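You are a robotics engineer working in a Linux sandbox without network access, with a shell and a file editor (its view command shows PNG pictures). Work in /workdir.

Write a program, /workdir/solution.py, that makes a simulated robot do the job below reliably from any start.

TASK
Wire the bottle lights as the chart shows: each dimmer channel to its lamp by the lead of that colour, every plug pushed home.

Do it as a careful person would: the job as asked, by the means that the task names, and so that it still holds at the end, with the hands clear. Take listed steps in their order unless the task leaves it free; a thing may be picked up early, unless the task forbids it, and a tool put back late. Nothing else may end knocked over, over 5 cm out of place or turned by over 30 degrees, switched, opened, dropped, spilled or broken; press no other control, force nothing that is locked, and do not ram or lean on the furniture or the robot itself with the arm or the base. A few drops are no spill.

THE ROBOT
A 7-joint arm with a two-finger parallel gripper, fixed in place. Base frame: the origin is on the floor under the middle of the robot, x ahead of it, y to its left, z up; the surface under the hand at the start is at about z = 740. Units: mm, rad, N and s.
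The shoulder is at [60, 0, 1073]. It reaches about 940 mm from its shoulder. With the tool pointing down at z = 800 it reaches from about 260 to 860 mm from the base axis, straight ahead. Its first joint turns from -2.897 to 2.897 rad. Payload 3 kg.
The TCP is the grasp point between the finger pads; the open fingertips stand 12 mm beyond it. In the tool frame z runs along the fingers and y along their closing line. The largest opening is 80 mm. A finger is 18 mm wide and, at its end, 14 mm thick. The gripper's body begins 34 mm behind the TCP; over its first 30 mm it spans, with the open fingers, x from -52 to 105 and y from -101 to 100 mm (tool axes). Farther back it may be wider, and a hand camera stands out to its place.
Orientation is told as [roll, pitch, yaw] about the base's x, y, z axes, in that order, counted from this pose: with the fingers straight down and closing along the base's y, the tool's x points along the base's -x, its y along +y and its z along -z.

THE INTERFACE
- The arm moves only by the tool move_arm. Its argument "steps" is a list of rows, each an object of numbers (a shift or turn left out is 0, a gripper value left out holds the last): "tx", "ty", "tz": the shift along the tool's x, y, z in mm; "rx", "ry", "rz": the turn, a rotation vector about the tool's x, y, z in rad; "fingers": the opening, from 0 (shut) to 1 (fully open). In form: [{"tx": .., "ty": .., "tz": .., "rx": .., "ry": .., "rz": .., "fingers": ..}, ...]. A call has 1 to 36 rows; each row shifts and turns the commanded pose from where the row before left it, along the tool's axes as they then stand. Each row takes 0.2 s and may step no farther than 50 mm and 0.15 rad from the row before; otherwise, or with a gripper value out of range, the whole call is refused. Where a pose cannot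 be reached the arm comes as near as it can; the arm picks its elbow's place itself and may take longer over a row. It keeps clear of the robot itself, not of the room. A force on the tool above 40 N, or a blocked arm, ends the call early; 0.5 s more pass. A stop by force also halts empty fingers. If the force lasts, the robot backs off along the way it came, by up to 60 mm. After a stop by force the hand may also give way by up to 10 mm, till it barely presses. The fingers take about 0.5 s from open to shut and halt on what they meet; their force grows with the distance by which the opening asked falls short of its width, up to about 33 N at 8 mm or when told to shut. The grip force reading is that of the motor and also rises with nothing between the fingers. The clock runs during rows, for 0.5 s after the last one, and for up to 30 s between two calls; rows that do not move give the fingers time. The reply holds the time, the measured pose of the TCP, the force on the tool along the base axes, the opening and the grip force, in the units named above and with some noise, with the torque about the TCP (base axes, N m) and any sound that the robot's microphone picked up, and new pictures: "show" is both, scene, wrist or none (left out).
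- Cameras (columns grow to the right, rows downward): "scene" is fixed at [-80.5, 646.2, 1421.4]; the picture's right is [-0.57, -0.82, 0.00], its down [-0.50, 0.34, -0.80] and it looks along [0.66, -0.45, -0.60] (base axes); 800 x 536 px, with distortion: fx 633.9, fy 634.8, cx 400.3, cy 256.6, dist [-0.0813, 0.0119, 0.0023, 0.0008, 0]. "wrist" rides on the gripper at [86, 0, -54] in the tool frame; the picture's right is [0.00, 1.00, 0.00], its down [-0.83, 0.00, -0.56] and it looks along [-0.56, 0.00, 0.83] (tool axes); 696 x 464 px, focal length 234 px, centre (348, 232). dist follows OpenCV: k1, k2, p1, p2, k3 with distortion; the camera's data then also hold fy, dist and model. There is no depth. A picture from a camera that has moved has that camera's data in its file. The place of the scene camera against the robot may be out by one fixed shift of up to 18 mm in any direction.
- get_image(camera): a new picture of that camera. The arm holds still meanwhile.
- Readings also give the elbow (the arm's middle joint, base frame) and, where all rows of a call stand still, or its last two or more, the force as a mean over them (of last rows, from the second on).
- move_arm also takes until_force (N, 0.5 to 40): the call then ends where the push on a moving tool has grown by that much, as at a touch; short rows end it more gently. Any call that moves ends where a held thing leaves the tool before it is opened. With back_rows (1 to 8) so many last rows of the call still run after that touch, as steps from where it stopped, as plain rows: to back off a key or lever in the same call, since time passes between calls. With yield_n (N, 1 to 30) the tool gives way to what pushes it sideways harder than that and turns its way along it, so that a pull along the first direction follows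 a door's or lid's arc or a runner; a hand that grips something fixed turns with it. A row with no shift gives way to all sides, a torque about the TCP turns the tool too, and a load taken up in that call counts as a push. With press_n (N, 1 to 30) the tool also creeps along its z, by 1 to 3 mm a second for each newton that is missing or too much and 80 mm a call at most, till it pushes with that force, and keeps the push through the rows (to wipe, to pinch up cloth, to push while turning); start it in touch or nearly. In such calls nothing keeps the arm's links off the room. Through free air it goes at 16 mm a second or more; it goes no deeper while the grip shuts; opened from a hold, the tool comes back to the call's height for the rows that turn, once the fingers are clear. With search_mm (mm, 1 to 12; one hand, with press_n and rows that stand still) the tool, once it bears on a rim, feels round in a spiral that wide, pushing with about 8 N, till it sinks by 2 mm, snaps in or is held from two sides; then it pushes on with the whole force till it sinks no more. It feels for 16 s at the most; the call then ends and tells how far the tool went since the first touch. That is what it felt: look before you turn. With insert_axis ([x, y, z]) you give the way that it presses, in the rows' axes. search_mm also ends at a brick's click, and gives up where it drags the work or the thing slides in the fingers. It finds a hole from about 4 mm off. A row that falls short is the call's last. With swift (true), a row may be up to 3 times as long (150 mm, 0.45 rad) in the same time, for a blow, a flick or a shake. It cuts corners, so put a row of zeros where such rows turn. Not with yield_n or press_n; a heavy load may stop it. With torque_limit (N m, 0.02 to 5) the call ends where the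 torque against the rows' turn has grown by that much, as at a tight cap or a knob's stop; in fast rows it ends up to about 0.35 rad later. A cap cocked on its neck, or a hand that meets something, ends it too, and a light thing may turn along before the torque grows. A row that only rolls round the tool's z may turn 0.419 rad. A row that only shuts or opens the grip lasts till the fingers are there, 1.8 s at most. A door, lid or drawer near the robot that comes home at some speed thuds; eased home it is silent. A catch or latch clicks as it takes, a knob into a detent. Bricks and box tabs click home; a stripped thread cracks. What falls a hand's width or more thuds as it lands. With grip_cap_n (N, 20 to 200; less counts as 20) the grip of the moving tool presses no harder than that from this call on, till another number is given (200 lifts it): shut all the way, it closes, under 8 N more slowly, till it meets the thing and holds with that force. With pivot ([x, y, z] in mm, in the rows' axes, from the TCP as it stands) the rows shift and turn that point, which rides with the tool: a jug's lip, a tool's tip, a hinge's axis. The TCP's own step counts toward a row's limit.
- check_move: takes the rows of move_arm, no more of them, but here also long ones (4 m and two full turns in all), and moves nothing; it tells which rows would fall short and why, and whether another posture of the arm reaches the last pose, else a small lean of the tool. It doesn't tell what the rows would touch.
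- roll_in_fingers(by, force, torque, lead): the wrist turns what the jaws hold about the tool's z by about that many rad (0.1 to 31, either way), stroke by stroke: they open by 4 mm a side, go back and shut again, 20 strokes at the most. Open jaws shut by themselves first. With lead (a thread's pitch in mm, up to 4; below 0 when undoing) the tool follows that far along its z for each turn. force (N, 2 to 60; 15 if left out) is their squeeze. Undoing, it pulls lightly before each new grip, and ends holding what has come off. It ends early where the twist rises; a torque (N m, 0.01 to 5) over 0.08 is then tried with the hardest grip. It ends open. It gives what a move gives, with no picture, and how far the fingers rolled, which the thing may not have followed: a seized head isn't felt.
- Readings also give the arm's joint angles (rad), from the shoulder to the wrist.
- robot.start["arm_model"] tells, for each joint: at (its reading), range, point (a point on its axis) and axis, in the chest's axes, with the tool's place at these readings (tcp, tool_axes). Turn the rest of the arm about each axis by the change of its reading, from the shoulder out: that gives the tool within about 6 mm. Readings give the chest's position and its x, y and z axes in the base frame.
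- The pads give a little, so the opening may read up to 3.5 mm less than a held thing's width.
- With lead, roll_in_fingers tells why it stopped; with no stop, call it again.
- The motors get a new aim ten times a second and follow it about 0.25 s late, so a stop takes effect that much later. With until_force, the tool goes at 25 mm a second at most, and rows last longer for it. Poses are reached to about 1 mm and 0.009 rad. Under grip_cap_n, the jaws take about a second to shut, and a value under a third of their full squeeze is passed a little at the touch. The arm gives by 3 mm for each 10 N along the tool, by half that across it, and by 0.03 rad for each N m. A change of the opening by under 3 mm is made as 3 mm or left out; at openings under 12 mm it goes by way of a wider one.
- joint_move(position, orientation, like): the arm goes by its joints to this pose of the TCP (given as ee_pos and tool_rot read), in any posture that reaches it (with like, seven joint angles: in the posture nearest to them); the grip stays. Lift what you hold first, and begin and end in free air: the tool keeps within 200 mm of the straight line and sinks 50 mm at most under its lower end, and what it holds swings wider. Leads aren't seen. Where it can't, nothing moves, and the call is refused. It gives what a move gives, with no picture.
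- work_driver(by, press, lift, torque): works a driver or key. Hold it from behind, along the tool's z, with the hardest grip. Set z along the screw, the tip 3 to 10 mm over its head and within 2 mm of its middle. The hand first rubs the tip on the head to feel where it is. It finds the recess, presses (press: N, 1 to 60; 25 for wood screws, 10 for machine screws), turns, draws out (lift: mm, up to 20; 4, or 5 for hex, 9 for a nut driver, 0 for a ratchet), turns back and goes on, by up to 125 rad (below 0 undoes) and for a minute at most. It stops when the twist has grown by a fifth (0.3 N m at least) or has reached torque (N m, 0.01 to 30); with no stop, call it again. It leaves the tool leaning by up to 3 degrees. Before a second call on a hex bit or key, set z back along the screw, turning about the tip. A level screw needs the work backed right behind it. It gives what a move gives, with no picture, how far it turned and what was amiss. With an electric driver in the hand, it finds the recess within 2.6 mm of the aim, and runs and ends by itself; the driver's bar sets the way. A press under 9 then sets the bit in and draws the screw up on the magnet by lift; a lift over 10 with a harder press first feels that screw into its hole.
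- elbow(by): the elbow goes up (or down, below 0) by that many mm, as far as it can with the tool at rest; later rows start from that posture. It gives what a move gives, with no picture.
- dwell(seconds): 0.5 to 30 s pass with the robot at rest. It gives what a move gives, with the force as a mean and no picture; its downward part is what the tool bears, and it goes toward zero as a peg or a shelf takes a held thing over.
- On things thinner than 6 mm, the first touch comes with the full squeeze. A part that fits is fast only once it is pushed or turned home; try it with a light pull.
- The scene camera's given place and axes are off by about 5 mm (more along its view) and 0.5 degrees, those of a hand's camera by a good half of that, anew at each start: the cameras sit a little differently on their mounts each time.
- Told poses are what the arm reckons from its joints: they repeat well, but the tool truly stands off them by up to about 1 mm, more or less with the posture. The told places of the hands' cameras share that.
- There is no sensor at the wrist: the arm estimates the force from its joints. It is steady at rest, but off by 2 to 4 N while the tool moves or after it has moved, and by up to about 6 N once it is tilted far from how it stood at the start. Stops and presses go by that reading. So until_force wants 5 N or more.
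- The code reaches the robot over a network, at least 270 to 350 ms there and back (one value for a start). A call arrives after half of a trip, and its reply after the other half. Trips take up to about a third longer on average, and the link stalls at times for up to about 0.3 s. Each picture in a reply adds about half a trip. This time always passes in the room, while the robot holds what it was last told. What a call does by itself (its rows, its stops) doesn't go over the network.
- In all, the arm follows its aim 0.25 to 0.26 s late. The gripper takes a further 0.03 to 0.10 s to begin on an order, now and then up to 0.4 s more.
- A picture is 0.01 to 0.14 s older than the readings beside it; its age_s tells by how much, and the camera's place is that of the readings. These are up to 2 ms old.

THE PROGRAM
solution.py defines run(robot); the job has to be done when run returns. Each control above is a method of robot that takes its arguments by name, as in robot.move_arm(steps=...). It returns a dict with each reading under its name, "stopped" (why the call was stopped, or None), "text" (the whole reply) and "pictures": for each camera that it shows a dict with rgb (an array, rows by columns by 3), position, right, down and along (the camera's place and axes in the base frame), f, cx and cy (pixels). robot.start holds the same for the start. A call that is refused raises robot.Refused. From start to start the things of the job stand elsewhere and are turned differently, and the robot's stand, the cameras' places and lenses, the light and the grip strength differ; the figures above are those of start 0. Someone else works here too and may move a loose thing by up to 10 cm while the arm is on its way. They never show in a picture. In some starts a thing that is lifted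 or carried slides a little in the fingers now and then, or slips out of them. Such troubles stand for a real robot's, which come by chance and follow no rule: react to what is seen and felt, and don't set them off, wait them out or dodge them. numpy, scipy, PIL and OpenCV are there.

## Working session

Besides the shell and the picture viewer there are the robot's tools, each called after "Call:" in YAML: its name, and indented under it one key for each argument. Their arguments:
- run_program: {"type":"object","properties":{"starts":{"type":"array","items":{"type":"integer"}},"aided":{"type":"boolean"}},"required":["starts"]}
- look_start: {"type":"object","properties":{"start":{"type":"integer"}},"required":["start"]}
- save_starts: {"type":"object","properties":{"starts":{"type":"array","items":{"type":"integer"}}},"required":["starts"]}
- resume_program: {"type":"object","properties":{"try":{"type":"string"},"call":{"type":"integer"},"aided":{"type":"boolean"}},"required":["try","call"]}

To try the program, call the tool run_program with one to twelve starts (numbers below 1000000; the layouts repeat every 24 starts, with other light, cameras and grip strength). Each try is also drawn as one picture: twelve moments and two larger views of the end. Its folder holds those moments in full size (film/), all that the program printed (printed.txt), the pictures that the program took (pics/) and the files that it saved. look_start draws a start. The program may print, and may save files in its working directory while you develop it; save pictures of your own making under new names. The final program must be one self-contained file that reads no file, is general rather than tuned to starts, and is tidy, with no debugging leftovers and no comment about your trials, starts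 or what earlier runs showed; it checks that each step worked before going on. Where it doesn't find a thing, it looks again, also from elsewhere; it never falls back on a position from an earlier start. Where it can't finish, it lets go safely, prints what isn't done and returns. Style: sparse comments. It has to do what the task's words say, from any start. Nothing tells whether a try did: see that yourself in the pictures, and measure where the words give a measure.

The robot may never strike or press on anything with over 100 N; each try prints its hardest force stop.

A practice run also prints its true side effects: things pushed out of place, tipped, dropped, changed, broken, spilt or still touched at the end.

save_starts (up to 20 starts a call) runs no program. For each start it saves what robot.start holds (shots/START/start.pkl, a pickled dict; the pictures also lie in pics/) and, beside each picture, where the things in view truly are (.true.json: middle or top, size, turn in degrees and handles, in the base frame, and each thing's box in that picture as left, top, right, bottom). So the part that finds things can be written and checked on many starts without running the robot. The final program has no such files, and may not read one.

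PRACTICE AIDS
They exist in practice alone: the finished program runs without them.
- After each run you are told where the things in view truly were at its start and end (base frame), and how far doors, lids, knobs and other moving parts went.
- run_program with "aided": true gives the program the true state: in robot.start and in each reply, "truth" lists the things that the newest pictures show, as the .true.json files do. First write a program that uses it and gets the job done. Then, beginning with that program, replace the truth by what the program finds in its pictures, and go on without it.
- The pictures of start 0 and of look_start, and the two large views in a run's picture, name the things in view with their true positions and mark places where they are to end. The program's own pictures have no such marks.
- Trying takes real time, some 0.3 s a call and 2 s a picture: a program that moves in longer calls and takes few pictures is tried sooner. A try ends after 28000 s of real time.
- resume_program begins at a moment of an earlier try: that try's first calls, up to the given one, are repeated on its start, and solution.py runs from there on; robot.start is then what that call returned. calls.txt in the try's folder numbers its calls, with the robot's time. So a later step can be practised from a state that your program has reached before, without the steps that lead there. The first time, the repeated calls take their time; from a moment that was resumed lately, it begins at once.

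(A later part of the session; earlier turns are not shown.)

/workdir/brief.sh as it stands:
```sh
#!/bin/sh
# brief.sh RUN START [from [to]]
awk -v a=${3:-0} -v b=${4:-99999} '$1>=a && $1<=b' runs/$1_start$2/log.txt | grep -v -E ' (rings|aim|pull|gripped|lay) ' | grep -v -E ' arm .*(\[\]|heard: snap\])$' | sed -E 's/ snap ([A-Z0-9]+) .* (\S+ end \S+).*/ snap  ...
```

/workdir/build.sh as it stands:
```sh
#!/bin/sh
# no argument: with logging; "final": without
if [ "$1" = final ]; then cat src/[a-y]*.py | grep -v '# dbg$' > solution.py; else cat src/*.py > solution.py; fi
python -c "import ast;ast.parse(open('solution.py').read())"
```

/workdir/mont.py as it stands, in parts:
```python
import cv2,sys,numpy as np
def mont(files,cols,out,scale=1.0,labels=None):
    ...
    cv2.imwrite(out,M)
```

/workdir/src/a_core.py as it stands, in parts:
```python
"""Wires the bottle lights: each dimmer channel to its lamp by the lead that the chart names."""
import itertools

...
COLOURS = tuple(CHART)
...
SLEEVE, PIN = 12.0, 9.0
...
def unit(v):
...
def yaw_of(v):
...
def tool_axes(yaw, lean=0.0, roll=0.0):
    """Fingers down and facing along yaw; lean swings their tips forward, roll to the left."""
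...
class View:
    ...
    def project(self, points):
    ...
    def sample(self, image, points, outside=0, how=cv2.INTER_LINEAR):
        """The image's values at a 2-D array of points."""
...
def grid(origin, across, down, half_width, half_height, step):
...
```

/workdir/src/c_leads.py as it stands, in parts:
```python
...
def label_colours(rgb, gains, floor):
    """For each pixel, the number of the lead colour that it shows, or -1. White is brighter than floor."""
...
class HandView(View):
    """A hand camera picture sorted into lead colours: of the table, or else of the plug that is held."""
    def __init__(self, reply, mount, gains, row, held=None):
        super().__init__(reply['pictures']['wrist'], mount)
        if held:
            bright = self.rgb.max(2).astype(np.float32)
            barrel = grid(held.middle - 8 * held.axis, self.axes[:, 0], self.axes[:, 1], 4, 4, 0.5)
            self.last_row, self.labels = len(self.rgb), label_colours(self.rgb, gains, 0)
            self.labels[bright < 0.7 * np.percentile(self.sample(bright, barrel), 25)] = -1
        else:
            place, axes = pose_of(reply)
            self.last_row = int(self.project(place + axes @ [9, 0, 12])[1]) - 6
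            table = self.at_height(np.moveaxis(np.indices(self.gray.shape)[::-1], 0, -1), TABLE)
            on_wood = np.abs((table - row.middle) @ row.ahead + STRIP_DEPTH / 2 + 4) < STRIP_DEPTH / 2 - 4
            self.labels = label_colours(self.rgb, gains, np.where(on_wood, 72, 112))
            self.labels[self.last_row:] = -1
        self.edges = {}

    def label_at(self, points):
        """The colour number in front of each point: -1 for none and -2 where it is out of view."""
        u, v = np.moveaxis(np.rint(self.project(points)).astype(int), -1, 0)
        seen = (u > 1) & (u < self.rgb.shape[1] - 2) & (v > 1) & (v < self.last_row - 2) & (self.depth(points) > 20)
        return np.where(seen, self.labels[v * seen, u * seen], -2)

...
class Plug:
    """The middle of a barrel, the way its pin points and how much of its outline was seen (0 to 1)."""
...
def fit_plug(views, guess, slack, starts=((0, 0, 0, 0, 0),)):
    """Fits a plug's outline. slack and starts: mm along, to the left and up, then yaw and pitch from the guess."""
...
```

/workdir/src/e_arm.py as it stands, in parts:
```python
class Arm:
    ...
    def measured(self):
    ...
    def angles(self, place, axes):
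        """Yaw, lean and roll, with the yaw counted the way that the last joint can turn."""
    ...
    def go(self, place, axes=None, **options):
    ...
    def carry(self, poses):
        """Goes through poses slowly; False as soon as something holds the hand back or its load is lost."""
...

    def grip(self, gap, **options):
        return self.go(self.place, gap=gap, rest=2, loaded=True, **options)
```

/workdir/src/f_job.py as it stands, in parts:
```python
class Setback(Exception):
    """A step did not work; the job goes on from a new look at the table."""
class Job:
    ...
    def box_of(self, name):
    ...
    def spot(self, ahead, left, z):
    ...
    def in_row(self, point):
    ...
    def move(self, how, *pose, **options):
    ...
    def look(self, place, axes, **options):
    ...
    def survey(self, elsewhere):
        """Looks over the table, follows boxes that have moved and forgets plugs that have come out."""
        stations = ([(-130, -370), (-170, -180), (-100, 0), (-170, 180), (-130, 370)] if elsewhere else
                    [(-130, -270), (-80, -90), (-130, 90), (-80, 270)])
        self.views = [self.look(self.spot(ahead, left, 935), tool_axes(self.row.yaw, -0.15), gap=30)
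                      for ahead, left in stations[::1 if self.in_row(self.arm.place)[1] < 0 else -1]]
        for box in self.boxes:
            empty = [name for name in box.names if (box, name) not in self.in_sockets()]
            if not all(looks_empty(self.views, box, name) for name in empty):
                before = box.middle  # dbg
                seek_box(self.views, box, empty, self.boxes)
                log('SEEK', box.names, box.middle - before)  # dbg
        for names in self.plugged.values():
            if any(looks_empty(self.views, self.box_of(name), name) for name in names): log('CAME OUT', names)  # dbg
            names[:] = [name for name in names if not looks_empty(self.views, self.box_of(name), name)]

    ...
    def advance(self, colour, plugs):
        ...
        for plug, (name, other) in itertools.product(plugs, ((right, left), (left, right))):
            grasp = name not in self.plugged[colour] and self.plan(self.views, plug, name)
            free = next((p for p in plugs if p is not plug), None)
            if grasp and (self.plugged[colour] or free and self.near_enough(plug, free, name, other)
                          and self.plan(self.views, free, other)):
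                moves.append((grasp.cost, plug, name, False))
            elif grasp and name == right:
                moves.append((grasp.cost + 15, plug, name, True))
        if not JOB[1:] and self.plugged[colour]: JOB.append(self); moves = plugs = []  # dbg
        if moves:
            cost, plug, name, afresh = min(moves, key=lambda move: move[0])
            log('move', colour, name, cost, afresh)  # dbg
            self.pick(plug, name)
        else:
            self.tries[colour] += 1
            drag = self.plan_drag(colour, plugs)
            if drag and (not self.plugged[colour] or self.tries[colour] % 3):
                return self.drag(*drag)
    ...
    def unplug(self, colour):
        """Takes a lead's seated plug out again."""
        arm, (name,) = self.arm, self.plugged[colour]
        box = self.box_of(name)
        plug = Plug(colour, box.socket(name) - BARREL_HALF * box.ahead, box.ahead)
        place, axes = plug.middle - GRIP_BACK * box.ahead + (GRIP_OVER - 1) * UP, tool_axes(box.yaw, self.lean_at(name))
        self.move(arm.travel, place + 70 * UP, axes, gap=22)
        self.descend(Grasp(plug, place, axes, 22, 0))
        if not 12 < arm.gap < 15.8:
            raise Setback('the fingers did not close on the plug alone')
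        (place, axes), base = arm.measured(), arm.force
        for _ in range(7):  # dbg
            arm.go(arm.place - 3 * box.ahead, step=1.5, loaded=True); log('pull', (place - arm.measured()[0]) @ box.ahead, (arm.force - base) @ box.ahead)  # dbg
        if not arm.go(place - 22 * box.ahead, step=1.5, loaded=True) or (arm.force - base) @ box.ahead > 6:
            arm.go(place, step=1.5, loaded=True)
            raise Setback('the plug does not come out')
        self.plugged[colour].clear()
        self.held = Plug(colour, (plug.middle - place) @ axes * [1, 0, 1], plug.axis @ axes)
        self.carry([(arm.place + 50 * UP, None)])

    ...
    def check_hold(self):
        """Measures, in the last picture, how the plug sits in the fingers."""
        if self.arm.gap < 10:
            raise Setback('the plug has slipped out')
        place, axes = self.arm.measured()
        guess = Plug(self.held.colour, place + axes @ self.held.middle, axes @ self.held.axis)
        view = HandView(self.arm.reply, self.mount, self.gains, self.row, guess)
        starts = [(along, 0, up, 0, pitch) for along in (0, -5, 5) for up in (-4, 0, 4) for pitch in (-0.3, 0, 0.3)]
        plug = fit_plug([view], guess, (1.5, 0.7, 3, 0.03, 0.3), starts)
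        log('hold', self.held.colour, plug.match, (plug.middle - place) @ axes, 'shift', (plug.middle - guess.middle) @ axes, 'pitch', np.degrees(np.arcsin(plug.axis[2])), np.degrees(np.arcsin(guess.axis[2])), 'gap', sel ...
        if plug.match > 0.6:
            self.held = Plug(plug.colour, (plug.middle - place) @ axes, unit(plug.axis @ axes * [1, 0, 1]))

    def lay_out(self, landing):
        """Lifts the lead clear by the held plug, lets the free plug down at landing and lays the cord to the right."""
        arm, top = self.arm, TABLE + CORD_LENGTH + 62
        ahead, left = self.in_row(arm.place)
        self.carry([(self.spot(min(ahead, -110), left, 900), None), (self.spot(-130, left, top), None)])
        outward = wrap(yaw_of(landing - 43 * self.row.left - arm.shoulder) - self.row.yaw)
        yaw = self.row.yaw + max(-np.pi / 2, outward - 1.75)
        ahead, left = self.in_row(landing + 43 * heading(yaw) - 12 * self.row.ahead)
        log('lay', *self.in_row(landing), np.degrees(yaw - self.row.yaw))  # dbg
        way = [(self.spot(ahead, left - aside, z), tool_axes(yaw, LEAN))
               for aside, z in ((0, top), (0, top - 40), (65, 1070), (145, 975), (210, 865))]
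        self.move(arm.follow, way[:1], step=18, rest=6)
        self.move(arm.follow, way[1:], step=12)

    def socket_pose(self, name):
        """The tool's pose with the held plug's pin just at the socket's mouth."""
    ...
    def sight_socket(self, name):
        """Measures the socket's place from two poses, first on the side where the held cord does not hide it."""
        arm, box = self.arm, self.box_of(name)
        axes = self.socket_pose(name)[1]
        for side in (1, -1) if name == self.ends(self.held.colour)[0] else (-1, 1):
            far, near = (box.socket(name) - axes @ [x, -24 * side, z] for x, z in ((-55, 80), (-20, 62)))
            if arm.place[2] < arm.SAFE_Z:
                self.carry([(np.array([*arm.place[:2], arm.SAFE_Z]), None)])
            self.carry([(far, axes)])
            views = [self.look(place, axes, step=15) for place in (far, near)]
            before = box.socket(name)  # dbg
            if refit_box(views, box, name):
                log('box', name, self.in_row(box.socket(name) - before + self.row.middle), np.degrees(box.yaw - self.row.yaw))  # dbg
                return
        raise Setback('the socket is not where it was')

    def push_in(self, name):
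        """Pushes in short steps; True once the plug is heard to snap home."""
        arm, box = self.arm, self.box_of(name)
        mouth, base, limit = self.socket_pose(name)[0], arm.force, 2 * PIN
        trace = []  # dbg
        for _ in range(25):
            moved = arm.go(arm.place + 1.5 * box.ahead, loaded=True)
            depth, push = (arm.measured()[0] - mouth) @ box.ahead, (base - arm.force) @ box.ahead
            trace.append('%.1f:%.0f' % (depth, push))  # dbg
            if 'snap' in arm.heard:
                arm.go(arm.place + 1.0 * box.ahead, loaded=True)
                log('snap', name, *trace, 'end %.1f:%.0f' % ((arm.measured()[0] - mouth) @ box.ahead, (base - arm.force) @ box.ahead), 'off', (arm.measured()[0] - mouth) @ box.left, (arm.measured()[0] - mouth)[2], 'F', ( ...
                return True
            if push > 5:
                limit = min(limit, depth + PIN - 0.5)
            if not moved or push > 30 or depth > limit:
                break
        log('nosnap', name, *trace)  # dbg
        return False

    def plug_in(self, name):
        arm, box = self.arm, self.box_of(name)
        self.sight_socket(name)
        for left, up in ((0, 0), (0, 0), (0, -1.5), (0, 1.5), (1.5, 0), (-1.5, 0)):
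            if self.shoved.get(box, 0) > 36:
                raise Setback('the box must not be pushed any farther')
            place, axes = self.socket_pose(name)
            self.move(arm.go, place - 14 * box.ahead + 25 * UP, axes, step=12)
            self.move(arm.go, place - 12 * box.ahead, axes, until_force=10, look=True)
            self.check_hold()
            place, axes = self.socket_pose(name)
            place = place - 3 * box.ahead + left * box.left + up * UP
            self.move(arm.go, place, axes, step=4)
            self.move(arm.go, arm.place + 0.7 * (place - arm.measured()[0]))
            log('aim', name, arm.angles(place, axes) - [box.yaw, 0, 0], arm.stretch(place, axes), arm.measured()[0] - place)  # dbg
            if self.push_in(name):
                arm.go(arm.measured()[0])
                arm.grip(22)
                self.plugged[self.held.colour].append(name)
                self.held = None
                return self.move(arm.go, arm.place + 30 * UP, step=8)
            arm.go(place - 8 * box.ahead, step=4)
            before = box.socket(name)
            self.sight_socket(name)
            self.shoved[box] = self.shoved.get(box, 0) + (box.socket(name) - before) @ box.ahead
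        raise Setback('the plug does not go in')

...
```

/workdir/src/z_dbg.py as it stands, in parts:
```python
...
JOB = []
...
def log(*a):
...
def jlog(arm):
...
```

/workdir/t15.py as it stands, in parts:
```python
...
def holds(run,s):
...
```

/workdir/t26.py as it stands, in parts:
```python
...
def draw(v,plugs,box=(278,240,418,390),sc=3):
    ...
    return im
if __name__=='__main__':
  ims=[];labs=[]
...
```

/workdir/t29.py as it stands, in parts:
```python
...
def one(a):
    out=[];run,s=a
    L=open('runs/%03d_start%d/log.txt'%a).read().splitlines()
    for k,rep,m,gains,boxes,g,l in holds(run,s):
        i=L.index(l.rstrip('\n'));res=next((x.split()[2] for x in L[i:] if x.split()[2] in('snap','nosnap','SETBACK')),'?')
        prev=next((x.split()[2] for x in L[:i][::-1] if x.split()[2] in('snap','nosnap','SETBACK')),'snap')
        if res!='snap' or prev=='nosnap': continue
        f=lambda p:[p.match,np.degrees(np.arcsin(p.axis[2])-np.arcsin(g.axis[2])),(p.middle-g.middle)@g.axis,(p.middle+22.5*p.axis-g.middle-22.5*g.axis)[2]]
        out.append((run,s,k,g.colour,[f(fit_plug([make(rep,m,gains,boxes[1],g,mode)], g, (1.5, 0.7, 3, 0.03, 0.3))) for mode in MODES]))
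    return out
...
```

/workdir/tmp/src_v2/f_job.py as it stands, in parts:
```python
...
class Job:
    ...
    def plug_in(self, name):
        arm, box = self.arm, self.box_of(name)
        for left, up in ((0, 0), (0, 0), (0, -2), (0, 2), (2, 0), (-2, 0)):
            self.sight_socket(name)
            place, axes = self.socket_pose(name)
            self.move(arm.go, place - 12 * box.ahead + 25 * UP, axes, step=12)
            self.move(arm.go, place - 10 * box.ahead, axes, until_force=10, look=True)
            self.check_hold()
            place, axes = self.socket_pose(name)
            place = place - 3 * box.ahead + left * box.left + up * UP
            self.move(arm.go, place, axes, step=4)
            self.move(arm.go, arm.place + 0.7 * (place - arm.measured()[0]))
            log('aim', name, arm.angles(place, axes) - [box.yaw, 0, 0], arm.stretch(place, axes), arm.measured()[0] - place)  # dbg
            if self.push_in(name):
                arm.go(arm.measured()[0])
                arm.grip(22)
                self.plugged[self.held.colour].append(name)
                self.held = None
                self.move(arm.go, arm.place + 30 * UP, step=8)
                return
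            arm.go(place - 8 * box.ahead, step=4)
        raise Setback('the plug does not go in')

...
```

```bash
cd /workdir && W=260 ./brief.sh 012 41 180 240; W=260 ./brief.sh 012 41 680 780; W=260 ./brief.sh 012 42 380 520
```

```text
185 #23 box RUM [-7.67 2.12] 0.35
189 #24 hold orange 0.99 shift [0.15 0.55 -0.47] pitch 1.56 -0.11 gap 13.70
208 #24 nosnap RUM -1.9:1 0.1:1 1.5:2 3.6:2 4.4:2 5.6:4 5.6:7 5.6:12 5.6:15 5.6:20 5.6:24 6.2:25 7.5:26 8.3:30 10.4:25 15.0:19
220 #26 box RUM [8.28 -1.75] 0.65
224 #27 hold orange 0.98 shift [0.45 0.28 0.63] pitch 6.63 0.19 gap 13.70
684 #89 box BELLINI [0.17 0.92] -0.38
687 #90 hold white 0.96 shift [0.35 0.60 1.33] pitch 4.40 0.41 gap 13.70
705 #90 nosnap BELLINI -1.5:-0 0.3:0 2.0:0 3.0:0 4.0:4 4.1:9 6.2:5 7.7:7 8.4:9 8.9:13 9.9:15 11.6:16 12.3:17 14.2:15
708 #90 arm [198.00 576.30 840.00] [197.90 572.80 785.10] [-2.10 -9.20 1.30] 13.70 [stopped in row 1: the force on the tool changed by as much as was asked
710 #90 held back [-1.30 -20.90 5.70] 13.70
710 #90 SETBACK white the lead is caught or has slipped out
712 #90 arm [197.90 572.80 840.00] [197.90 572.90 785.10] [-2.30 -5.90 1.90] 13.70 [stopped in row 1: the force on the tool changed by as much as was asked
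713 #90 held back [-0.60 -0.10 1.60] 13.70
714 #90 arm [197.90 572.80 840.00] [198.40 573.30 784.60] [0.30 -5.30 0.30] 13.70 [stopped in row 1: the force on the tool changed by as much as was asked
715 #90 held back [2.40 3.90 -1.00] 13.70
716 #90 arm [197.90 572.80 840.00] [198.80 574.00 784.20] [0.50 -5.50 -1.00] 13.70 [stopped in row 1: the force on the tool changed by as much as was asked
718 #90 held back [3.20 2.00 -2.40] 13.70
719 #90 arm [197.90 572.80 840.00] [198.90 574.20 784.20] [-0.20 -5.80 -1.00] 13.70 [stopped in row 1: the force on the tool changed by as much as was asked
720 #90 held back [3.80 3.50 -2.70] 13.70
722 #90 arm [198.90 574.20 762.00] [198.90 574.20 784.10] [0.10 -4.30 -2.50] 13.70 [stopped in row 1: the force on the tool changed by as much as was asked
738 #95 SEEK [VODKA SCHNAPPS BELLINI] [-2.12 -7.72 0.00]
738 #95 survey red:[[-101 -145 746 21 0.79] [-95 -209 746 15 0.76]] yellow:[[-137 150 745 13 0.83] [-151 214 745 12 0.83]] white:[] green:[[-76 259 746 30 0.85] [-42 202 746 29 0.84]] orange:[[-152 -296 745 -43 0.92] [-190 -14 746 70 0.85]] 5
738 #95 unplug white
758 #95 arm [400.87 536.71 783.50] [401.50 537.20 784.10] [3.80 -0.70 0.90] 13.90 [heard: pop]
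780 #95 arm [375.55 436.07 1162.00] [374.40 444.60 1064.80] [-3.90 1.20 -3.90] 13.90 [stopped in row 5: the force on the tool changed by as much as was asked
385 #50 survey red:[[-158 -143 745 -8 0.90] [-157 -203 745 -8 0.88]] yellow:[[-214 221 745 122 0.82] [-193 26 745 -65 0.81]] white:[[-68 -276 745 17 0.84] [-48 -339 745 17 0.80]] green:[[-167 272 744 2 0.90] [-169 338 744 2 0.88]] orange:[[-99 -98 744 17 0.90]
385 #50 move yellow 2 15.00 True
398 #53 grasp yellow [-215.76 219.70] 745.44 pitch -2.61 match 0.92 0.98 cost 0.00 gap 28 [6.28 0.20 0.00]
461 #57 SETBACK yellow the socket is not where it was
489 #61 survey red:[[-158 -143 745 -8 0.93] [-157 -203 745 -8 0.91]] yellow:[[-169 40 745 -26 0.81] [-211 194 749 32 0.79]] white:[[-68 -275 746 15 0.79] [-49 -338 747 14 0.71]] green:[[-166 272 744 2 0.90] [-168 337 744 3 0.88]] orange:[[-99 -98 744 17 0.90] 
489 #61 move yellow 2 0.00 False
498 #64 grasp yellow [-168.62 38.93] 745.18 pitch 1.53 match 0.97 0.99 cost 0.00 gap 28 [-0.00 0.28 0.00]
518 #66 box 2 [0.01 1.01] 0.79
```

```bash
cd /workdir && cat > t31.py <<'EOF'
import re,glob,numpy as np,sys
for d in sorted(glob.glob('runs/%s_start*'%sys.argv[1])):
    L=open(d+'/log.txt').read().splitlines();S=[];N=[];D=[]
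    for l in L:
        t=l.split()
        if t[2] in('snap','nosnap'):
            tr=np.array([tuple(map(float,x.split(':'))) for x in t[4:t.index('end') if 'end' in t else None]])
            (S if t[2]=='snap' else N).append(int(tr[:,1].max()) if t[2]=='snap' else (t[3],int(np.median(tr[-4:,1]))))
            if t[2]=='snap': D.append(round(tr[-1,0]))
    print(d[5:],S,D,N[:4])
EOF
python t31.py '01[12]'
```

```text
011_start24 [9, 12, 11, 10, 13, 14, 13, 12, 10, 13, 15, 16] [10, 10, 11, 10, 11, 11, 11, 11, 9, 10, 9, 10] [('BELLINI', 16), ('BELLINI', 10), ('BELLINI', 11), ('BELLINI', 7)]
011_start25 [15, 12, 12, 12, 10, 10, 10, 10, 12, 12, 11, 10] [9, 7, 8, 11, 8, 8, 9, 9, 9, 8, 8, 9] []
011_start26 [13, 9, 12, 10, 11, 10, 10, 10, 8, 13, 10, 10] [9, 8, 9, 8, 8, 7, 7, 7, 7, 6, 8, 6] []
011_start27 [9, 13, 9, 12, 10, 9, 9, 8, 10] [8, 8, 9, 8, 9, 8, 8, 8, 8] []
011_start28 [10, 10, 14, 10, 11, 11, 8, 11, 10, 12, 11, 11] [8, 8, 9, 8, 9, 8, 10, 9, 10, 8, 8, 6] []
011_start29 [9, 11, 9, 9, 10, 12, 20, 9, 11, 8] [9, 9, 9, 8, 9, 9, 9, 8, 8, 8] [('4', 9), ('4', 8), ('BELLINI', 13), ('BELLINI', 9)]
011_start30 [10, 10, 11, 10, 10, 9, 12, 11, 11, 10, 13] [8, 8, 8, 9, 8, 9, 8, 8, 7, 8, 8] []
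011_start31 [12, 11, 9, 12, 12, 12, 9, 12, 12, 12, 10] [7, 8, 8, 7, 8, 7, 9, 8, 8, 8, 7] []
011_start32 [10, 10, 9, 10, 10, 13, 11, 12, 12, 8, 8, 8] [8, 8, 9, 8, 7, 8, 9, 6, 7, 7, 5, 7] [('4', 5), ('5', 7), ('5', 7), ('5', 9)]
011_start33 [12, 11, 10, 10, 11, 9, 10, 13, 10, 9] [8, 7, 8, 7, 8, 8, 7, 8, 8, 7] [('6', 11), ('6', 9), ('6', 9), ('6', 6)]
011_start34 [9, 11, 12, 10, 8, 13, 13, 12, 8, 10, 13, 10] [8, 9, 10, 9, 8, 9, 7, 8, 6, 7, 12, 10] []
011_start35 [9, 12, 10, 12, 10, 8, 14, 11, 10, 8, 8] [7, 9, 7, 8, 8, 7, 8, 7, 8, 7, 7] []
012_start36 [9, 11, 13, 10, 15, 9, 14, 13, 12, 9, 13] [7, 10, 5, 9, 8, 9, 9, 9, 8, 8, 9] [('VODKA', 16), ('VODKA', 16), ('VODKA', 14), ('VODKA', 14)]
012_start37 [8, 9, 10, 9, 9, 10, 12, 11, 10, 13, 10, 9, 9] [7, 7, 7, 7, 8, 7, 8, 8, 8, 8, 8, 7, 8] []
012_start38 [8, 10, 10, 12, 13, 12, 13, 12, 11, 11, 12, 13, 10] [7, 9, 8, 9, 9, 9, 10, 9, 9, 9, 10, 11, 9] []
012_start39 [10, 13, 11, 13, 10, 9, 15, 9, 8, 11, 14, 19, 10, 11, 9, 14] [9, 10, 9, 9, 9, 8, 9, 9, 9, 10, 9, 6, 9, 9, 10, 9] []
012_start40 [10, 9, 11, 10, 10, 14, 11, 11, 11, 12, 11, 10, 11] [9, 8, 9, 8, 8, 10, 8, 10, 8, 9, 7, 10, 9] []
012_start41 [10, 11, 11, 12, 8, 12] [7, 6, 8, 11, 7, 8] [('RUM', 25), ('RUM', 14), ('6', 17), ('BELLINI', 15)]
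012_start42 [9, 8, 11] [8, 10, 10] [('2', 18), ('SCHNAPPS', 21), ('SCHNAPPS', 20), ('SCHNAPPS', 15)]
012_start43 [10, 11, 12, 14, 11, 12, 10, 9, 10, 14, 10, 13, 10] [8, 9, 8, 9, 9, 8, 9, 9, 7, 9, 8, 7, 8] []
012_start44 [11, 12, 11, 10, 12, 8, 9, 8, 13, 14, 12, 10, 12] [9, 8, 9, 8, 8, 8, 7, 9, 7, 7, 6, 9, 7] []
012_start45 [9, 9, 10, 10, 9, 9, 8, 9, 11, 10, 11, 11, 10] [8, 6, 5, 5, 5, 5, 4, 6, 6, 5, 5, 7, 7] []
012_start46 [13, 13, 12, 13, 11, 10, 10, 15, 12, 12, 9, 12, 9, 14] [7, 9, 8, 9, 10, 9, 10, 9, 8, 11, 9, 9, 9, 10] [('SODA', 20), ('SODA', 14), ('SODA', 10), ('SODA', 12)]
012_start47 [14, 12, 8, 9, 10, 13, 9, 12, 11, 8, 9, 10, 13] [7, 9, 9, 7, 8, 8, 8, 9, 8, 9, 9, 9, 9] []
```

```bash
cd /workdir && cat > t32.py <<'EOF'
import re,glob,numpy as np,sys
from collections import Counter
S=[];N=[]
for d in sorted(glob.glob('runs/%s_start*'%sys.argv[1])):
    for l in open(d+'/log.txt'):
        t=l.split()
        if t[2] in('snap','nosnap'):
            tr=np.array([tuple(map(float,x.split(':'))) for x in t[4:t.index('end') if 'end' in t else None]])
            k=np.argmax(tr[:,1]>5) if tr[:,1].max()>5 else len(tr)-1
            f=tr[tr[:,0]<tr[k,0]+1.5,1].max()
            (S if t[2]=='snap' else N).append((int(f),round(tr[-1,0]-tr[k,0])))
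            if t[2]=='snap' and f>12: print(d[5:],' '.join(t[3:18]))
print(sorted(Counter(a for a,b in S).items()));print(sorted(Counter(b for a,b in S).items()));print(sorted(Counter(a for a,b in N).items()))
EOF
python t32.py '01[12]'
```

```text
011_start32 SODA -1.6:0 0.3:2 1.5:3 2.4:4 3.4:9 3.9:10 4.5:13 6.8:12 7.8:13 end 8.8:13 off 0.06 0.20
011_start33 2 -1.7:3 -0.4:3 0.8:4 1.5:5 2.8:7 3.4:10 4.2:13 6.2:11 7.9:11 end 8.2:10 off 0.17 0.34
011_start34 SODA -1.3:0 -0.4:1 0.6:4 1.0:5 2.2:8 3.1:12 3.6:13 5.7:11 6.9:11 end 7.7:12 off 0.22 0.77
012_start39 SODA -1.1:0 -0.1:1 1.1:2 3.0:3 4.2:5 4.7:7 5.6:10 6.0:13 8.2:10 10.0:10 end 10.2:12 off -0.55
012_start44 VODKA -1.2:0 0.0:1 0.6:2 1.5:4 2.4:5 3.4:9 4.0:10 4.6:13 7.2:10 end 7.3:11 off 0.08 -0.09
012_start46 1 -1.7:-1 -0.1:-1 1.0:-0 2.0:3 3.0:4 4.1:7 4.6:9 5.5:13 7.1:11 9.1:12 end 9.5:14 off -0.29
012_start47 2 -1.9:0 -0.5:2 0.5:4 1.5:5 2.6:8 3.2:10 4.0:14 5.3:12 7.4:12 end 8.0:14 off 0.21 0.45
[(6, 7), (7, 34), (8, 55), (9, 85), (10, 43), (11, 28), (12, 16), (13, 6), (14, 1)]
[(2, 1), (3, 19), (4, 107), (5, 103), (6, 36), (7, 7), (8, 2)]
[(6, 2), (7, 2), (8, 3), (9, 2), (10, 5), (11, 4), (12, 5), (13, 2), (14, 6), (16, 4), (17, 1), (18, 5), (19, 4), (20, 3), (21, 3), (22, 1), (23, 1), (24, 1), (25, 2)]
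```

```bash
cd /workdir && cp -r src tmp/src_v3 && python - <<'EOF'
import re
def sub(f,a,b):
    s=open(f).read(); assert s.count(a)==1,(f,a,s.count(a)); open(f,'w').write(s.replace(a,b))
# in-hand mask
sub('src/c_leads.py','''        if held:
            bright = self.rgb.max(2).astype(np.float32)
            barrel = grid(held.middle - 8 * held.axis, self.axes[:, 0], self.axes[:, 1], 4, 4, 0.5)
            self.last_row, self.labels = len(self.rgb), label_colours(self.rgb, gains, 0)
            self.labels[bright < 0.7 * np.percentile(self.sample(bright, barrel), 25)] = -1
        else:''','''        if held:
            self.last_row = len(self.rgb)
            self.labels = np.where(self.held_area(held, gains), COLOURS.index(held.colour), -1)
        else:''')
sub('src/c_leads.py','''    def label_at(self, points):''','''    def held_area(self, held, gains):
        """The held plug's pixels. Its barrel is convex, which makes up for the shade of the fingers."""
        u, v = np.rint(self.project(held.middle - 8 * held.axis)).astype(int)
        middle, bright, rgb = np.s_[v - 10:v + 11, u - 10:u + 11], self.rgb.max(2), self.rgb * gains
        strength = cv2.GaussianBlur(rgb.max(2) if held.colour == 'white' else np.ptp(rgb, axis=2), (0, 0), 0.6)
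        area = label_colours(self.rgb, gains, 0) == COLOURS.index(held.colour)
        area &= bright > 0.7 * np.percentile(bright[middle], 25)
        area &= strength > 0.6 * ndimage.maximum_filter(strength * area, 5)
        rows, columns = np.indices(area.shape)
        parts = ndimage.label(area & (np.abs(columns - u) < 25) & (rows > v - 50))[0]
        area = area.astype(np.uint8)
        if parts[middle].any():
            plug = parts == np.bincount(parts[middle].ravel())[1:].argmax() + 1
            barrel = plug & (rows >= np.argmax(plug.sum(1) > 0.85 * plug.sum(1).max()))
            cv2.fillConvexPoly(area, cv2.convexHull(cv2.findNonZero(barrel.astype(np.uint8))), 1)
        return area

    def label_at(self, points):''')
sub('src/f_job.py','''        if plug.match > 0.6:
            self.held = Plug(plug.colour, (plug.middle - place) @ axes, unit(plug.axis @ axes * [1, 0, 1]))
''','''        if plug.match < 0.88 - 0.03 * self.tries[plug.colour]:
            raise Setback('the plug has turned in the fingers')
        self.held = Plug(plug.colour, (plug.middle - place) @ axes, unit(plug.axis @ axes * [1, 0, 1]))
''')
# posture
sub('src/e_arm.py','''    def grip(self, gap, **options):''','''    def lift_elbow(self):
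        """Undoes the twist that builds up in the upper arm, with the tool at rest."""
        if abs(self.reply['joint angles'][2]) > 0.5:
            before = self.reply['joint angles']  # dbg
            self.reply = self.robot.elbow(by=200)
            log('elbow', before, self.reply['joint angles'], self.measured()[0] - self.place); jlog(self)  # dbg
            self.place, self.axes = self.measured()

    def unwind(self):
        """Goes back to the usual posture. The hand may swing, so it has to be empty and high."""
        if abs(self.reply['joint angles'][2]) > 0.4:
            outward, before = yaw_of(self.place - self.shoulder), self.reply
            usual = [outward, 0.4, 0.0, 2.0, 0.0, 1.0, float(outward - self.angles(self.place, self.axes)[0])]
            with contextlib.suppress(self.robot.Refused):
                self.reply = self.robot.joint_move(position=before['ee_pos'], orientation=before['tool_rot'], like=usual)
            log('unwind', before['joint angles'], self.reply['joint angles'], self.measured()[0] - self.place, self.reply['time_s'] - before['time_s']); jlog(self)  # dbg
            self.place, self.axes = self.measured()

    def grip(self, gap, **options):''')
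sub('src/a_core.py','import itertools','import contextlib\nimport itertools')
sub('src/f_job.py','''        self.views = [self.look(self.spot(ahead, left, 935), tool_axes(self.row.yaw, -0.15), gap=30)
                      for ahead, left in stations[::1 if self.in_row(self.arm.place)[1] < 0 else -1]]
''','''        self.arm.go(np.array([*self.arm.place[:2], max(self.arm.place[2], 935)]))
        self.arm.unwind()
        self.views = [self.look(self.spot(ahead, left, 935), tool_axes(self.row.yaw, -0.15), gap=30)
                      for ahead, left in stations[::1 if self.in_row(self.arm.place)[1] < 0 else -1]]
        self.arm.lift_elbow()
''')
sub('src/f_job.py','''        self.carry([(self.spot(min(ahead, -110), left, 900), None), (self.spot(-130, left, top), None)])
''','''        self.carry([(self.spot(min(ahead, -110), left, 900), None)])
        arm.lift_elbow()
        self.carry([(self.spot(-130, left, top), None)])
''')
sub('src/f_job.py','''        self.move(arm.follow, way[1:], step=12)
''','''        self.move(arm.follow, way[1:], step=12)
        arm.lift_elbow()
''')
sub('src/f_job.py','''            self.carry([(far, axes)])
''','''            self.carry([(far, axes)])
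            arm.lift_elbow()
''')
# pushing
sub('src/f_job.py','''        mouth, base, limit = self.socket_pose(name)[0], arm.force, 2 * PIN
''','''        mouth, base, touch = self.socket_pose(name)[0], arm.force, PIN + 0.5
''')
sub('src/f_job.py','''            if push > 5:
                limit = min(limit, depth + PIN - 0.5)
            if not moved or push > 30 or depth > limit:
                break
''','''            if push > 5:
                touch = min(touch, depth)
            if not moved or push > (15.5 if depth < touch + 1.5 else 30) or depth > touch + PIN - 0.5:
                break
''')
sub('src/f_job.py','''    def plug_in(self, name):''','''    def wedged(self, name, free):
        """Backs off a little. If the socket holds on to the pin, grips the plug afresh as it sits there."""
        arm, box = self.arm, self.box_of(name)
        arm.go(arm.measured()[0] - 3 * box.ahead, step=1.5, loaded=True, rest=1)
        log('wedge?', (arm.force - free) @ box.ahead)  # dbg
        if (arm.force - free) @ box.ahead < 7:
            return False
        arm.go(arm.measured()[0])
        arm.grip(20)
        arm.grip(0)
        return True

    def plug_in(self, name):''')
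sub('src/f_job.py','''((0, 0), (0, 0), (0, -1.5), (0, 1.5), (1.5, 0), (-1.5, 0))''','''((0, 0), (0, 0), (0, -2), (0, 2), (2, 0), (-2, 0))''')
sub('src/f_job.py','''            if self.push_in(name):
''','''            free = arm.force
            if self.push_in(name) or self.wedged(name, free) and self.push_in(name):
''')
sub('src/f_job.py','''        if not JOB[1:] and self.plugged[colour]: JOB.append(self); moves = plugs = []  # dbg
''','')
sub('src/f_job.py','''        for _ in range(7):  # dbg
            arm.go(arm.place - 3 * box.ahead, step=1.5, loaded=True); log('pull', (place - arm.measured()[0]) @ box.ahead, (arm.force - base) @ box.ahead)  # dbg
''','')
EOF
sh build.sh; cat > t33.py <<'EOF'
from t26 import *
from multiprocessing import Pool
def one(a):
    out=[];run,s=a
    L=open('runs/%03d_start%d/log.txt'%a).read().splitlines()
    for k,rep,m,gains,boxes,g,l in holds(run,s):
        i=L.index(l.rstrip('\n'));res=next((x.split()[2] for x in L[i:] if x.split()[2] in('snap','nosnap','SETBACK')),'?')
        prev=next((x.split()[2] for x in L[:i][::-1] if x.split()[2] in('snap','nosnap','SETBACK')),'snap')
        v=HandView(rep,m,gains,boxes[1],g)
        p=fit_plug([v], g, (1.5, 0.7, 3, 0.03, 0.3),[(along, 0, up, 0, pitch) for along in (0, -5, 5) for up in (-4, 0, 4) for pitch in (-0.3, 0, 0.3)])
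        out.append((run,s,k,g.colour,res,prev,[p.match,np.degrees(np.arcsin(p.axis[2])-np.arcsin(g.axis[2])),(p.middle-g.middle)@g.axis,(p.middle+22.5*p.axis-g.middle-22.5*g.axis)[2]]))
    return out
if __name__=='__main__':
    R=sum(Pool(2).map(one,[(11,s) for s in range(24,36)]+[(12,s) for s in range(36,48) if s not in(41,42)]),[])
    for c in COLOURS:
        a=np.array([r[6] for r in R if r[3]==c and r[4]=='snap' and r[5]!='nosnap']);print('  ',c,len(a),'med',np.round(np.median(a,0),2).tolist(),'sd',np.round(a.std(0),2).tolist(),a[:,0].min().round(2))
    for r in R:
        if r[6][0]<0.93: print(r[:6],np.round(r[6],2).tolist())
EOF
python t33.py
```

```text
   red 43 med [0.99, -0.77, 0.09, 0.39] sd [0.01, 1.55, 0.24, 0.71] 0.96
   yellow 44 med [0.99, -1.77, 0.01, -0.13] sd [0.0, 1.01, 0.17, 0.52] 0.98
   blue 45 med [0.99, -0.2, 0.17, 0.83] sd [0.02, 1.21, 0.2, 0.64] 0.89
   white 43 med [0.99, -0.09, -0.17, 0.04] sd [0.0, 1.03, 0.16, 0.62] 0.99
   green 40 med [0.99, 1.15, -0.12, 1.29] sd [0.0, 1.48, 0.28, 0.73] 0.97
   orange 46 med [0.99, -0.85, -0.0, 0.3] sd [0.0, 0.96, 0.19, 0.54] 0.99
(11, 32, 166, 'green', 'nosnap', 'snap') [0.92, 1.97, -0.43, 2.54]
(11, 33, 52, 'orange', 'nosnap', 'snap') [0.87, 0.22, -0.51, 0.4]
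(11, 33, 55, 'orange', 'nosnap', 'nosnap') [0.8, 1.69, -0.54, 0.8]
(11, 33, 58, 'orange', 'nosnap', 'nosnap') [0.8, 1.99, -0.55, 1.18]
(11, 33, 61, 'orange', 'nosnap', 'nosnap') [0.82, 6.15, -0.57, 3.06]
(12, 46, 104, 'blue', 'nosnap', 'snap') [0.82, 9.56, 0.19, 1.73]
(12, 46, 107, 'blue', 'nosnap', 'nosnap') [0.72, -7.82, 0.9, -4.31]
(12, 46, 110, 'blue', 'nosnap', 'nosnap') [0.9, 35.79, 0.64, 18.21]
(12, 46, 113, 'blue', 'nosnap', 'nosnap') [0.75, -16.67, -0.25, -9.47]
(12, 46, 116, 'blue', 'nosnap', 'nosnap') [0.75, -15.4, -0.22, -7.76]
(12, 46, 119, 'blue', 'nosnap', 'nosnap') [0.76, -15.8, -0.31, -8.37]
(12, 46, 142, 'blue', 'snap', 'snap') [0.89, -1.96, -0.49, -0.38]
```

```bash
cd /workdir && cat > t34.py <<'EOF'
from t26 import *
ims=[];labs=[]
for a in sys.argv[1:]:
    r,s,ks=a.split(':')
    for k,rep,m,gains,boxes,g,l in holds(int(r),int(s)):
        if str(k) not in ks.split(','): continue
        v=HandView(rep,m,gains,boxes[1],g)
        p=fit_plug([v], g, (1.5, 0.7, 3, 0.03, 0.3),[(along, 0, up, 0, pitch) for along in (0, -5, 5) for up in (-4, 0, 4) for pitch in (-0.3, 0, 0.3)])
        ims.append(draw(v,[g,p]));labs.append('%s:%d'%(s,k));print(l[:130].strip())
mont(ims,4,'tmp/m.png',1,labs)
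EOF
python t34.py 11:32:166 11:33:52,55 12:46:142
```

```text
1027 #166 hold green 0.91 [-1.34 0.51 6.28] shift [-0.09 0.51 -1.76] pitch 5.88 0.21 gap 14.00
346 #52 hold orange 0.99 [-1.33 0.34 6.88] shift [0.17 0.34 0.10] pitch -16.57 -15.43 gap 14.30
381 #55 hold orange 0.99 [-0.93 0.23 6.94] shift [0.39 -0.11 0.05] pitch -17.38 -16.97 gap 14.30
1180 #142 hold blue 0.90 [-3.52 0.55 7.83] shift [-0.24 0.55 0.89] pitch 0.80 -0.00 gap 13.50
```

View /workdir/tmp/m.png

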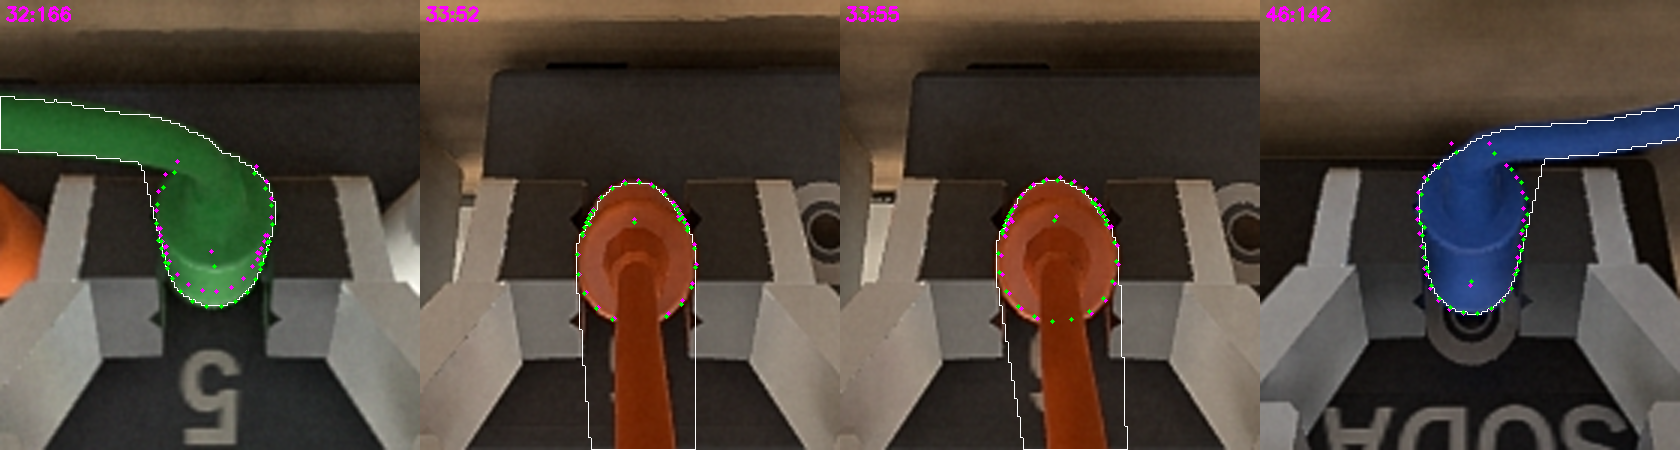

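```bash
cd /workdir && python - <<'EOF'
def sub(f,a,b):
    s=open(f).read(); assert s.count(a)==1,(f,a,s.count(a)); open(f,'w').write(s.replace(a,b))
sub('src/c_leads.py','(rows > v - 50))[0]','(rows > v - 4))[0]')
sub('src/c_leads.py','''            plug = parts == np.bincount(parts[middle].ravel())[1:].argmax() + 1
            barrel = plug & (rows >= np.argmax(plug.sum(1) > 0.85 * plug.sum(1).max()))
''','''            barrel = parts == np.bincount(parts[middle].ravel())[1:].argmax() + 1
''')
EOF
sh build.sh; python t33.py; W=230 ./brief.sh 012 44 | grep -B3 -A1 'fingers met' | cut -c1-230 | head -40
```

```text
   red 43 med [0.99, -0.79, 0.14, 0.35] sd [0.01, 1.57, 0.25, 0.71] 0.96
   yellow 44 med [0.99, -1.88, 0.04, -0.18] sd [0.0, 1.03, 0.17, 0.52] 0.98
   blue 45 med [0.99, -0.16, 0.2, 0.81] sd [0.01, 1.18, 0.17, 0.65] 0.96
   white 43 med [0.99, -0.06, -0.09, 0.01] sd [0.0, 1.03, 0.16, 0.61] 0.99
   green 40 med [0.99, 1.04, -0.07, 1.27] sd [0.0, 1.54, 0.27, 0.73] 0.97
   orange 46 med [0.99, -0.94, 0.03, 0.28] sd [0.0, 1.0, 0.18, 0.54] 0.99
(11, 33, 52, 'orange', 'nosnap', 'snap') [0.87, -0.31, -0.58, 0.29]
(11, 33, 55, 'orange', 'nosnap', 'nosnap') [0.8, 1.55, -0.53, 0.77]
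(11, 33, 58, 'orange', 'nosnap', 'nosnap') [0.87, -2.35, -1.06, 0.42]
(11, 33, 61, 'orange', 'nosnap', 'nosnap') [0.81, 6.08, -0.55, 3.04]
(12, 46, 104, 'blue', 'nosnap', 'snap') [0.79, 9.46, 0.26, 1.75]
(12, 46, 107, 'blue', 'nosnap', 'nosnap') [0.7, -8.16, 0.88, -4.3]
(12, 46, 110, 'blue', 'nosnap', 'nosnap') [0.87, 26.64, 0.63, 16.28]
(12, 46, 113, 'blue', 'nosnap', 'nosnap') [0.74, -16.01, -0.23, -9.06]
(12, 46, 116, 'blue', 'nosnap', 'nosnap') [0.76, -15.56, -0.24, -7.86]
(12, 46, 119, 'blue', 'nosnap', 'nosnap') [0.76, -15.81, -0.23, -8.41]
693 #98 move red 1 24.00 True
700 #101 grasp red [-127.32 -134.81] 747.95 pitch -2.96 match 0.95 0.96 cost 16.40 gap 21 [-0.00 0.20 0.00]
704 #101 arm [448.51 440.53 761.00] [447.90 440.10 768.30] [-2.80 0.50 2.20] 20.80 [stopped in row 1: the force on the tool changed by as much as was asked
704 #101 SETBACK red the fingers met something
721 #106 survey red:[[-128 -133 749 -15 0.80] [-150 -148 749 8 0.73]] white:[[-103 -291 749 -28 0.83] [-134 -350 749 -28 0.77]] 5
```

```bash
cd /workdir && sed -i 's/0.88 - 0.03 \* self.tries/0.91 - 0.02 * self.tries/' src/f_job.py && sh build.sh; for s in 44 45; do W=170 ./brief.sh 012 $s | grep -B2 'fingers met' | grep -v -- '--'; done; python show.py 4 1.5 188,150,508,400 12:44:100,101 12:45:101
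```

```text
700 #101 grasp red [-127.32 -134.81] 747.95 pitch -2.96 match 0.95 0.96 cost 16.40 gap 21 [-0.00 0.20 0.00]
704 #101 arm [448.51 440.53 761.00] [447.90 440.10 768.30] [-2.80 0.50 2.20] 20.80 [stopped in row 1: the force on the tool changed by as much as was asked
704 #101 SETBACK red the fingers met something
866 #121 grasp red [-188.01 -225.69] 749.13 pitch -3.96 match 0.93 0.98 cost 26.60 gap 21 [-0.00 0.18 0.00]
870 #121 arm [518.96 360.63 761.63] [519.40 360.40 769.10] [1.50 -0.80 1.20] 20.60 [stopped in row 1: the force on the tool changed by as much as was asked
870 #121 SETBACK red the fingers met something
899 #129 grasp red [-168.90 -209.36] 749.40 pitch 6.46 match 0.95 0.95 cost 27.99 gap 21 [0.00 0.33 0.00]
903 #129 arm [508.94 381.43 761.90] [509.00 382.20 770.20] [-0.20 -1.20 2.00] 20.60 [stopped in row 1: the force on the tool changed by as much as was asked
903 #129 SETBACK red the fingers met something
928 #136 grasp red [-187.17 -226.27] 748.69 pitch -2.17 match 0.95 0.99 cost 68.40 gap 21 [-0.00 0.21 0.00]
932 #136 arm [519.74 361.27 761.19] [519.40 361.00 769.20] [-1.10 -1.20 2.20] 20.60 [stopped in row 1: the force on the tool changed by as much as was asked
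932 #136 SETBACK red the fingers met something
961 #144 grasp red [-168.99 -208.59] 749.13 pitch 5.83 match 0.95 0.95 cost 65.66 gap 21 [-0.00 0.33 0.00]
965 #144 arm [508.17 381.56 761.63] [509.20 380.70 770.10] [-0.90 -2.00 3.50] 20.60 [stopped in row 1: the force on the tool changed by as much as was asked
965 #144 SETBACK red the fingers met something
```

```bash
cd /workdir && python show.py 3 1.8 188,150,508,400 12:44:100,101 12:45:121,128,129,144
```

```text
(no output)
```

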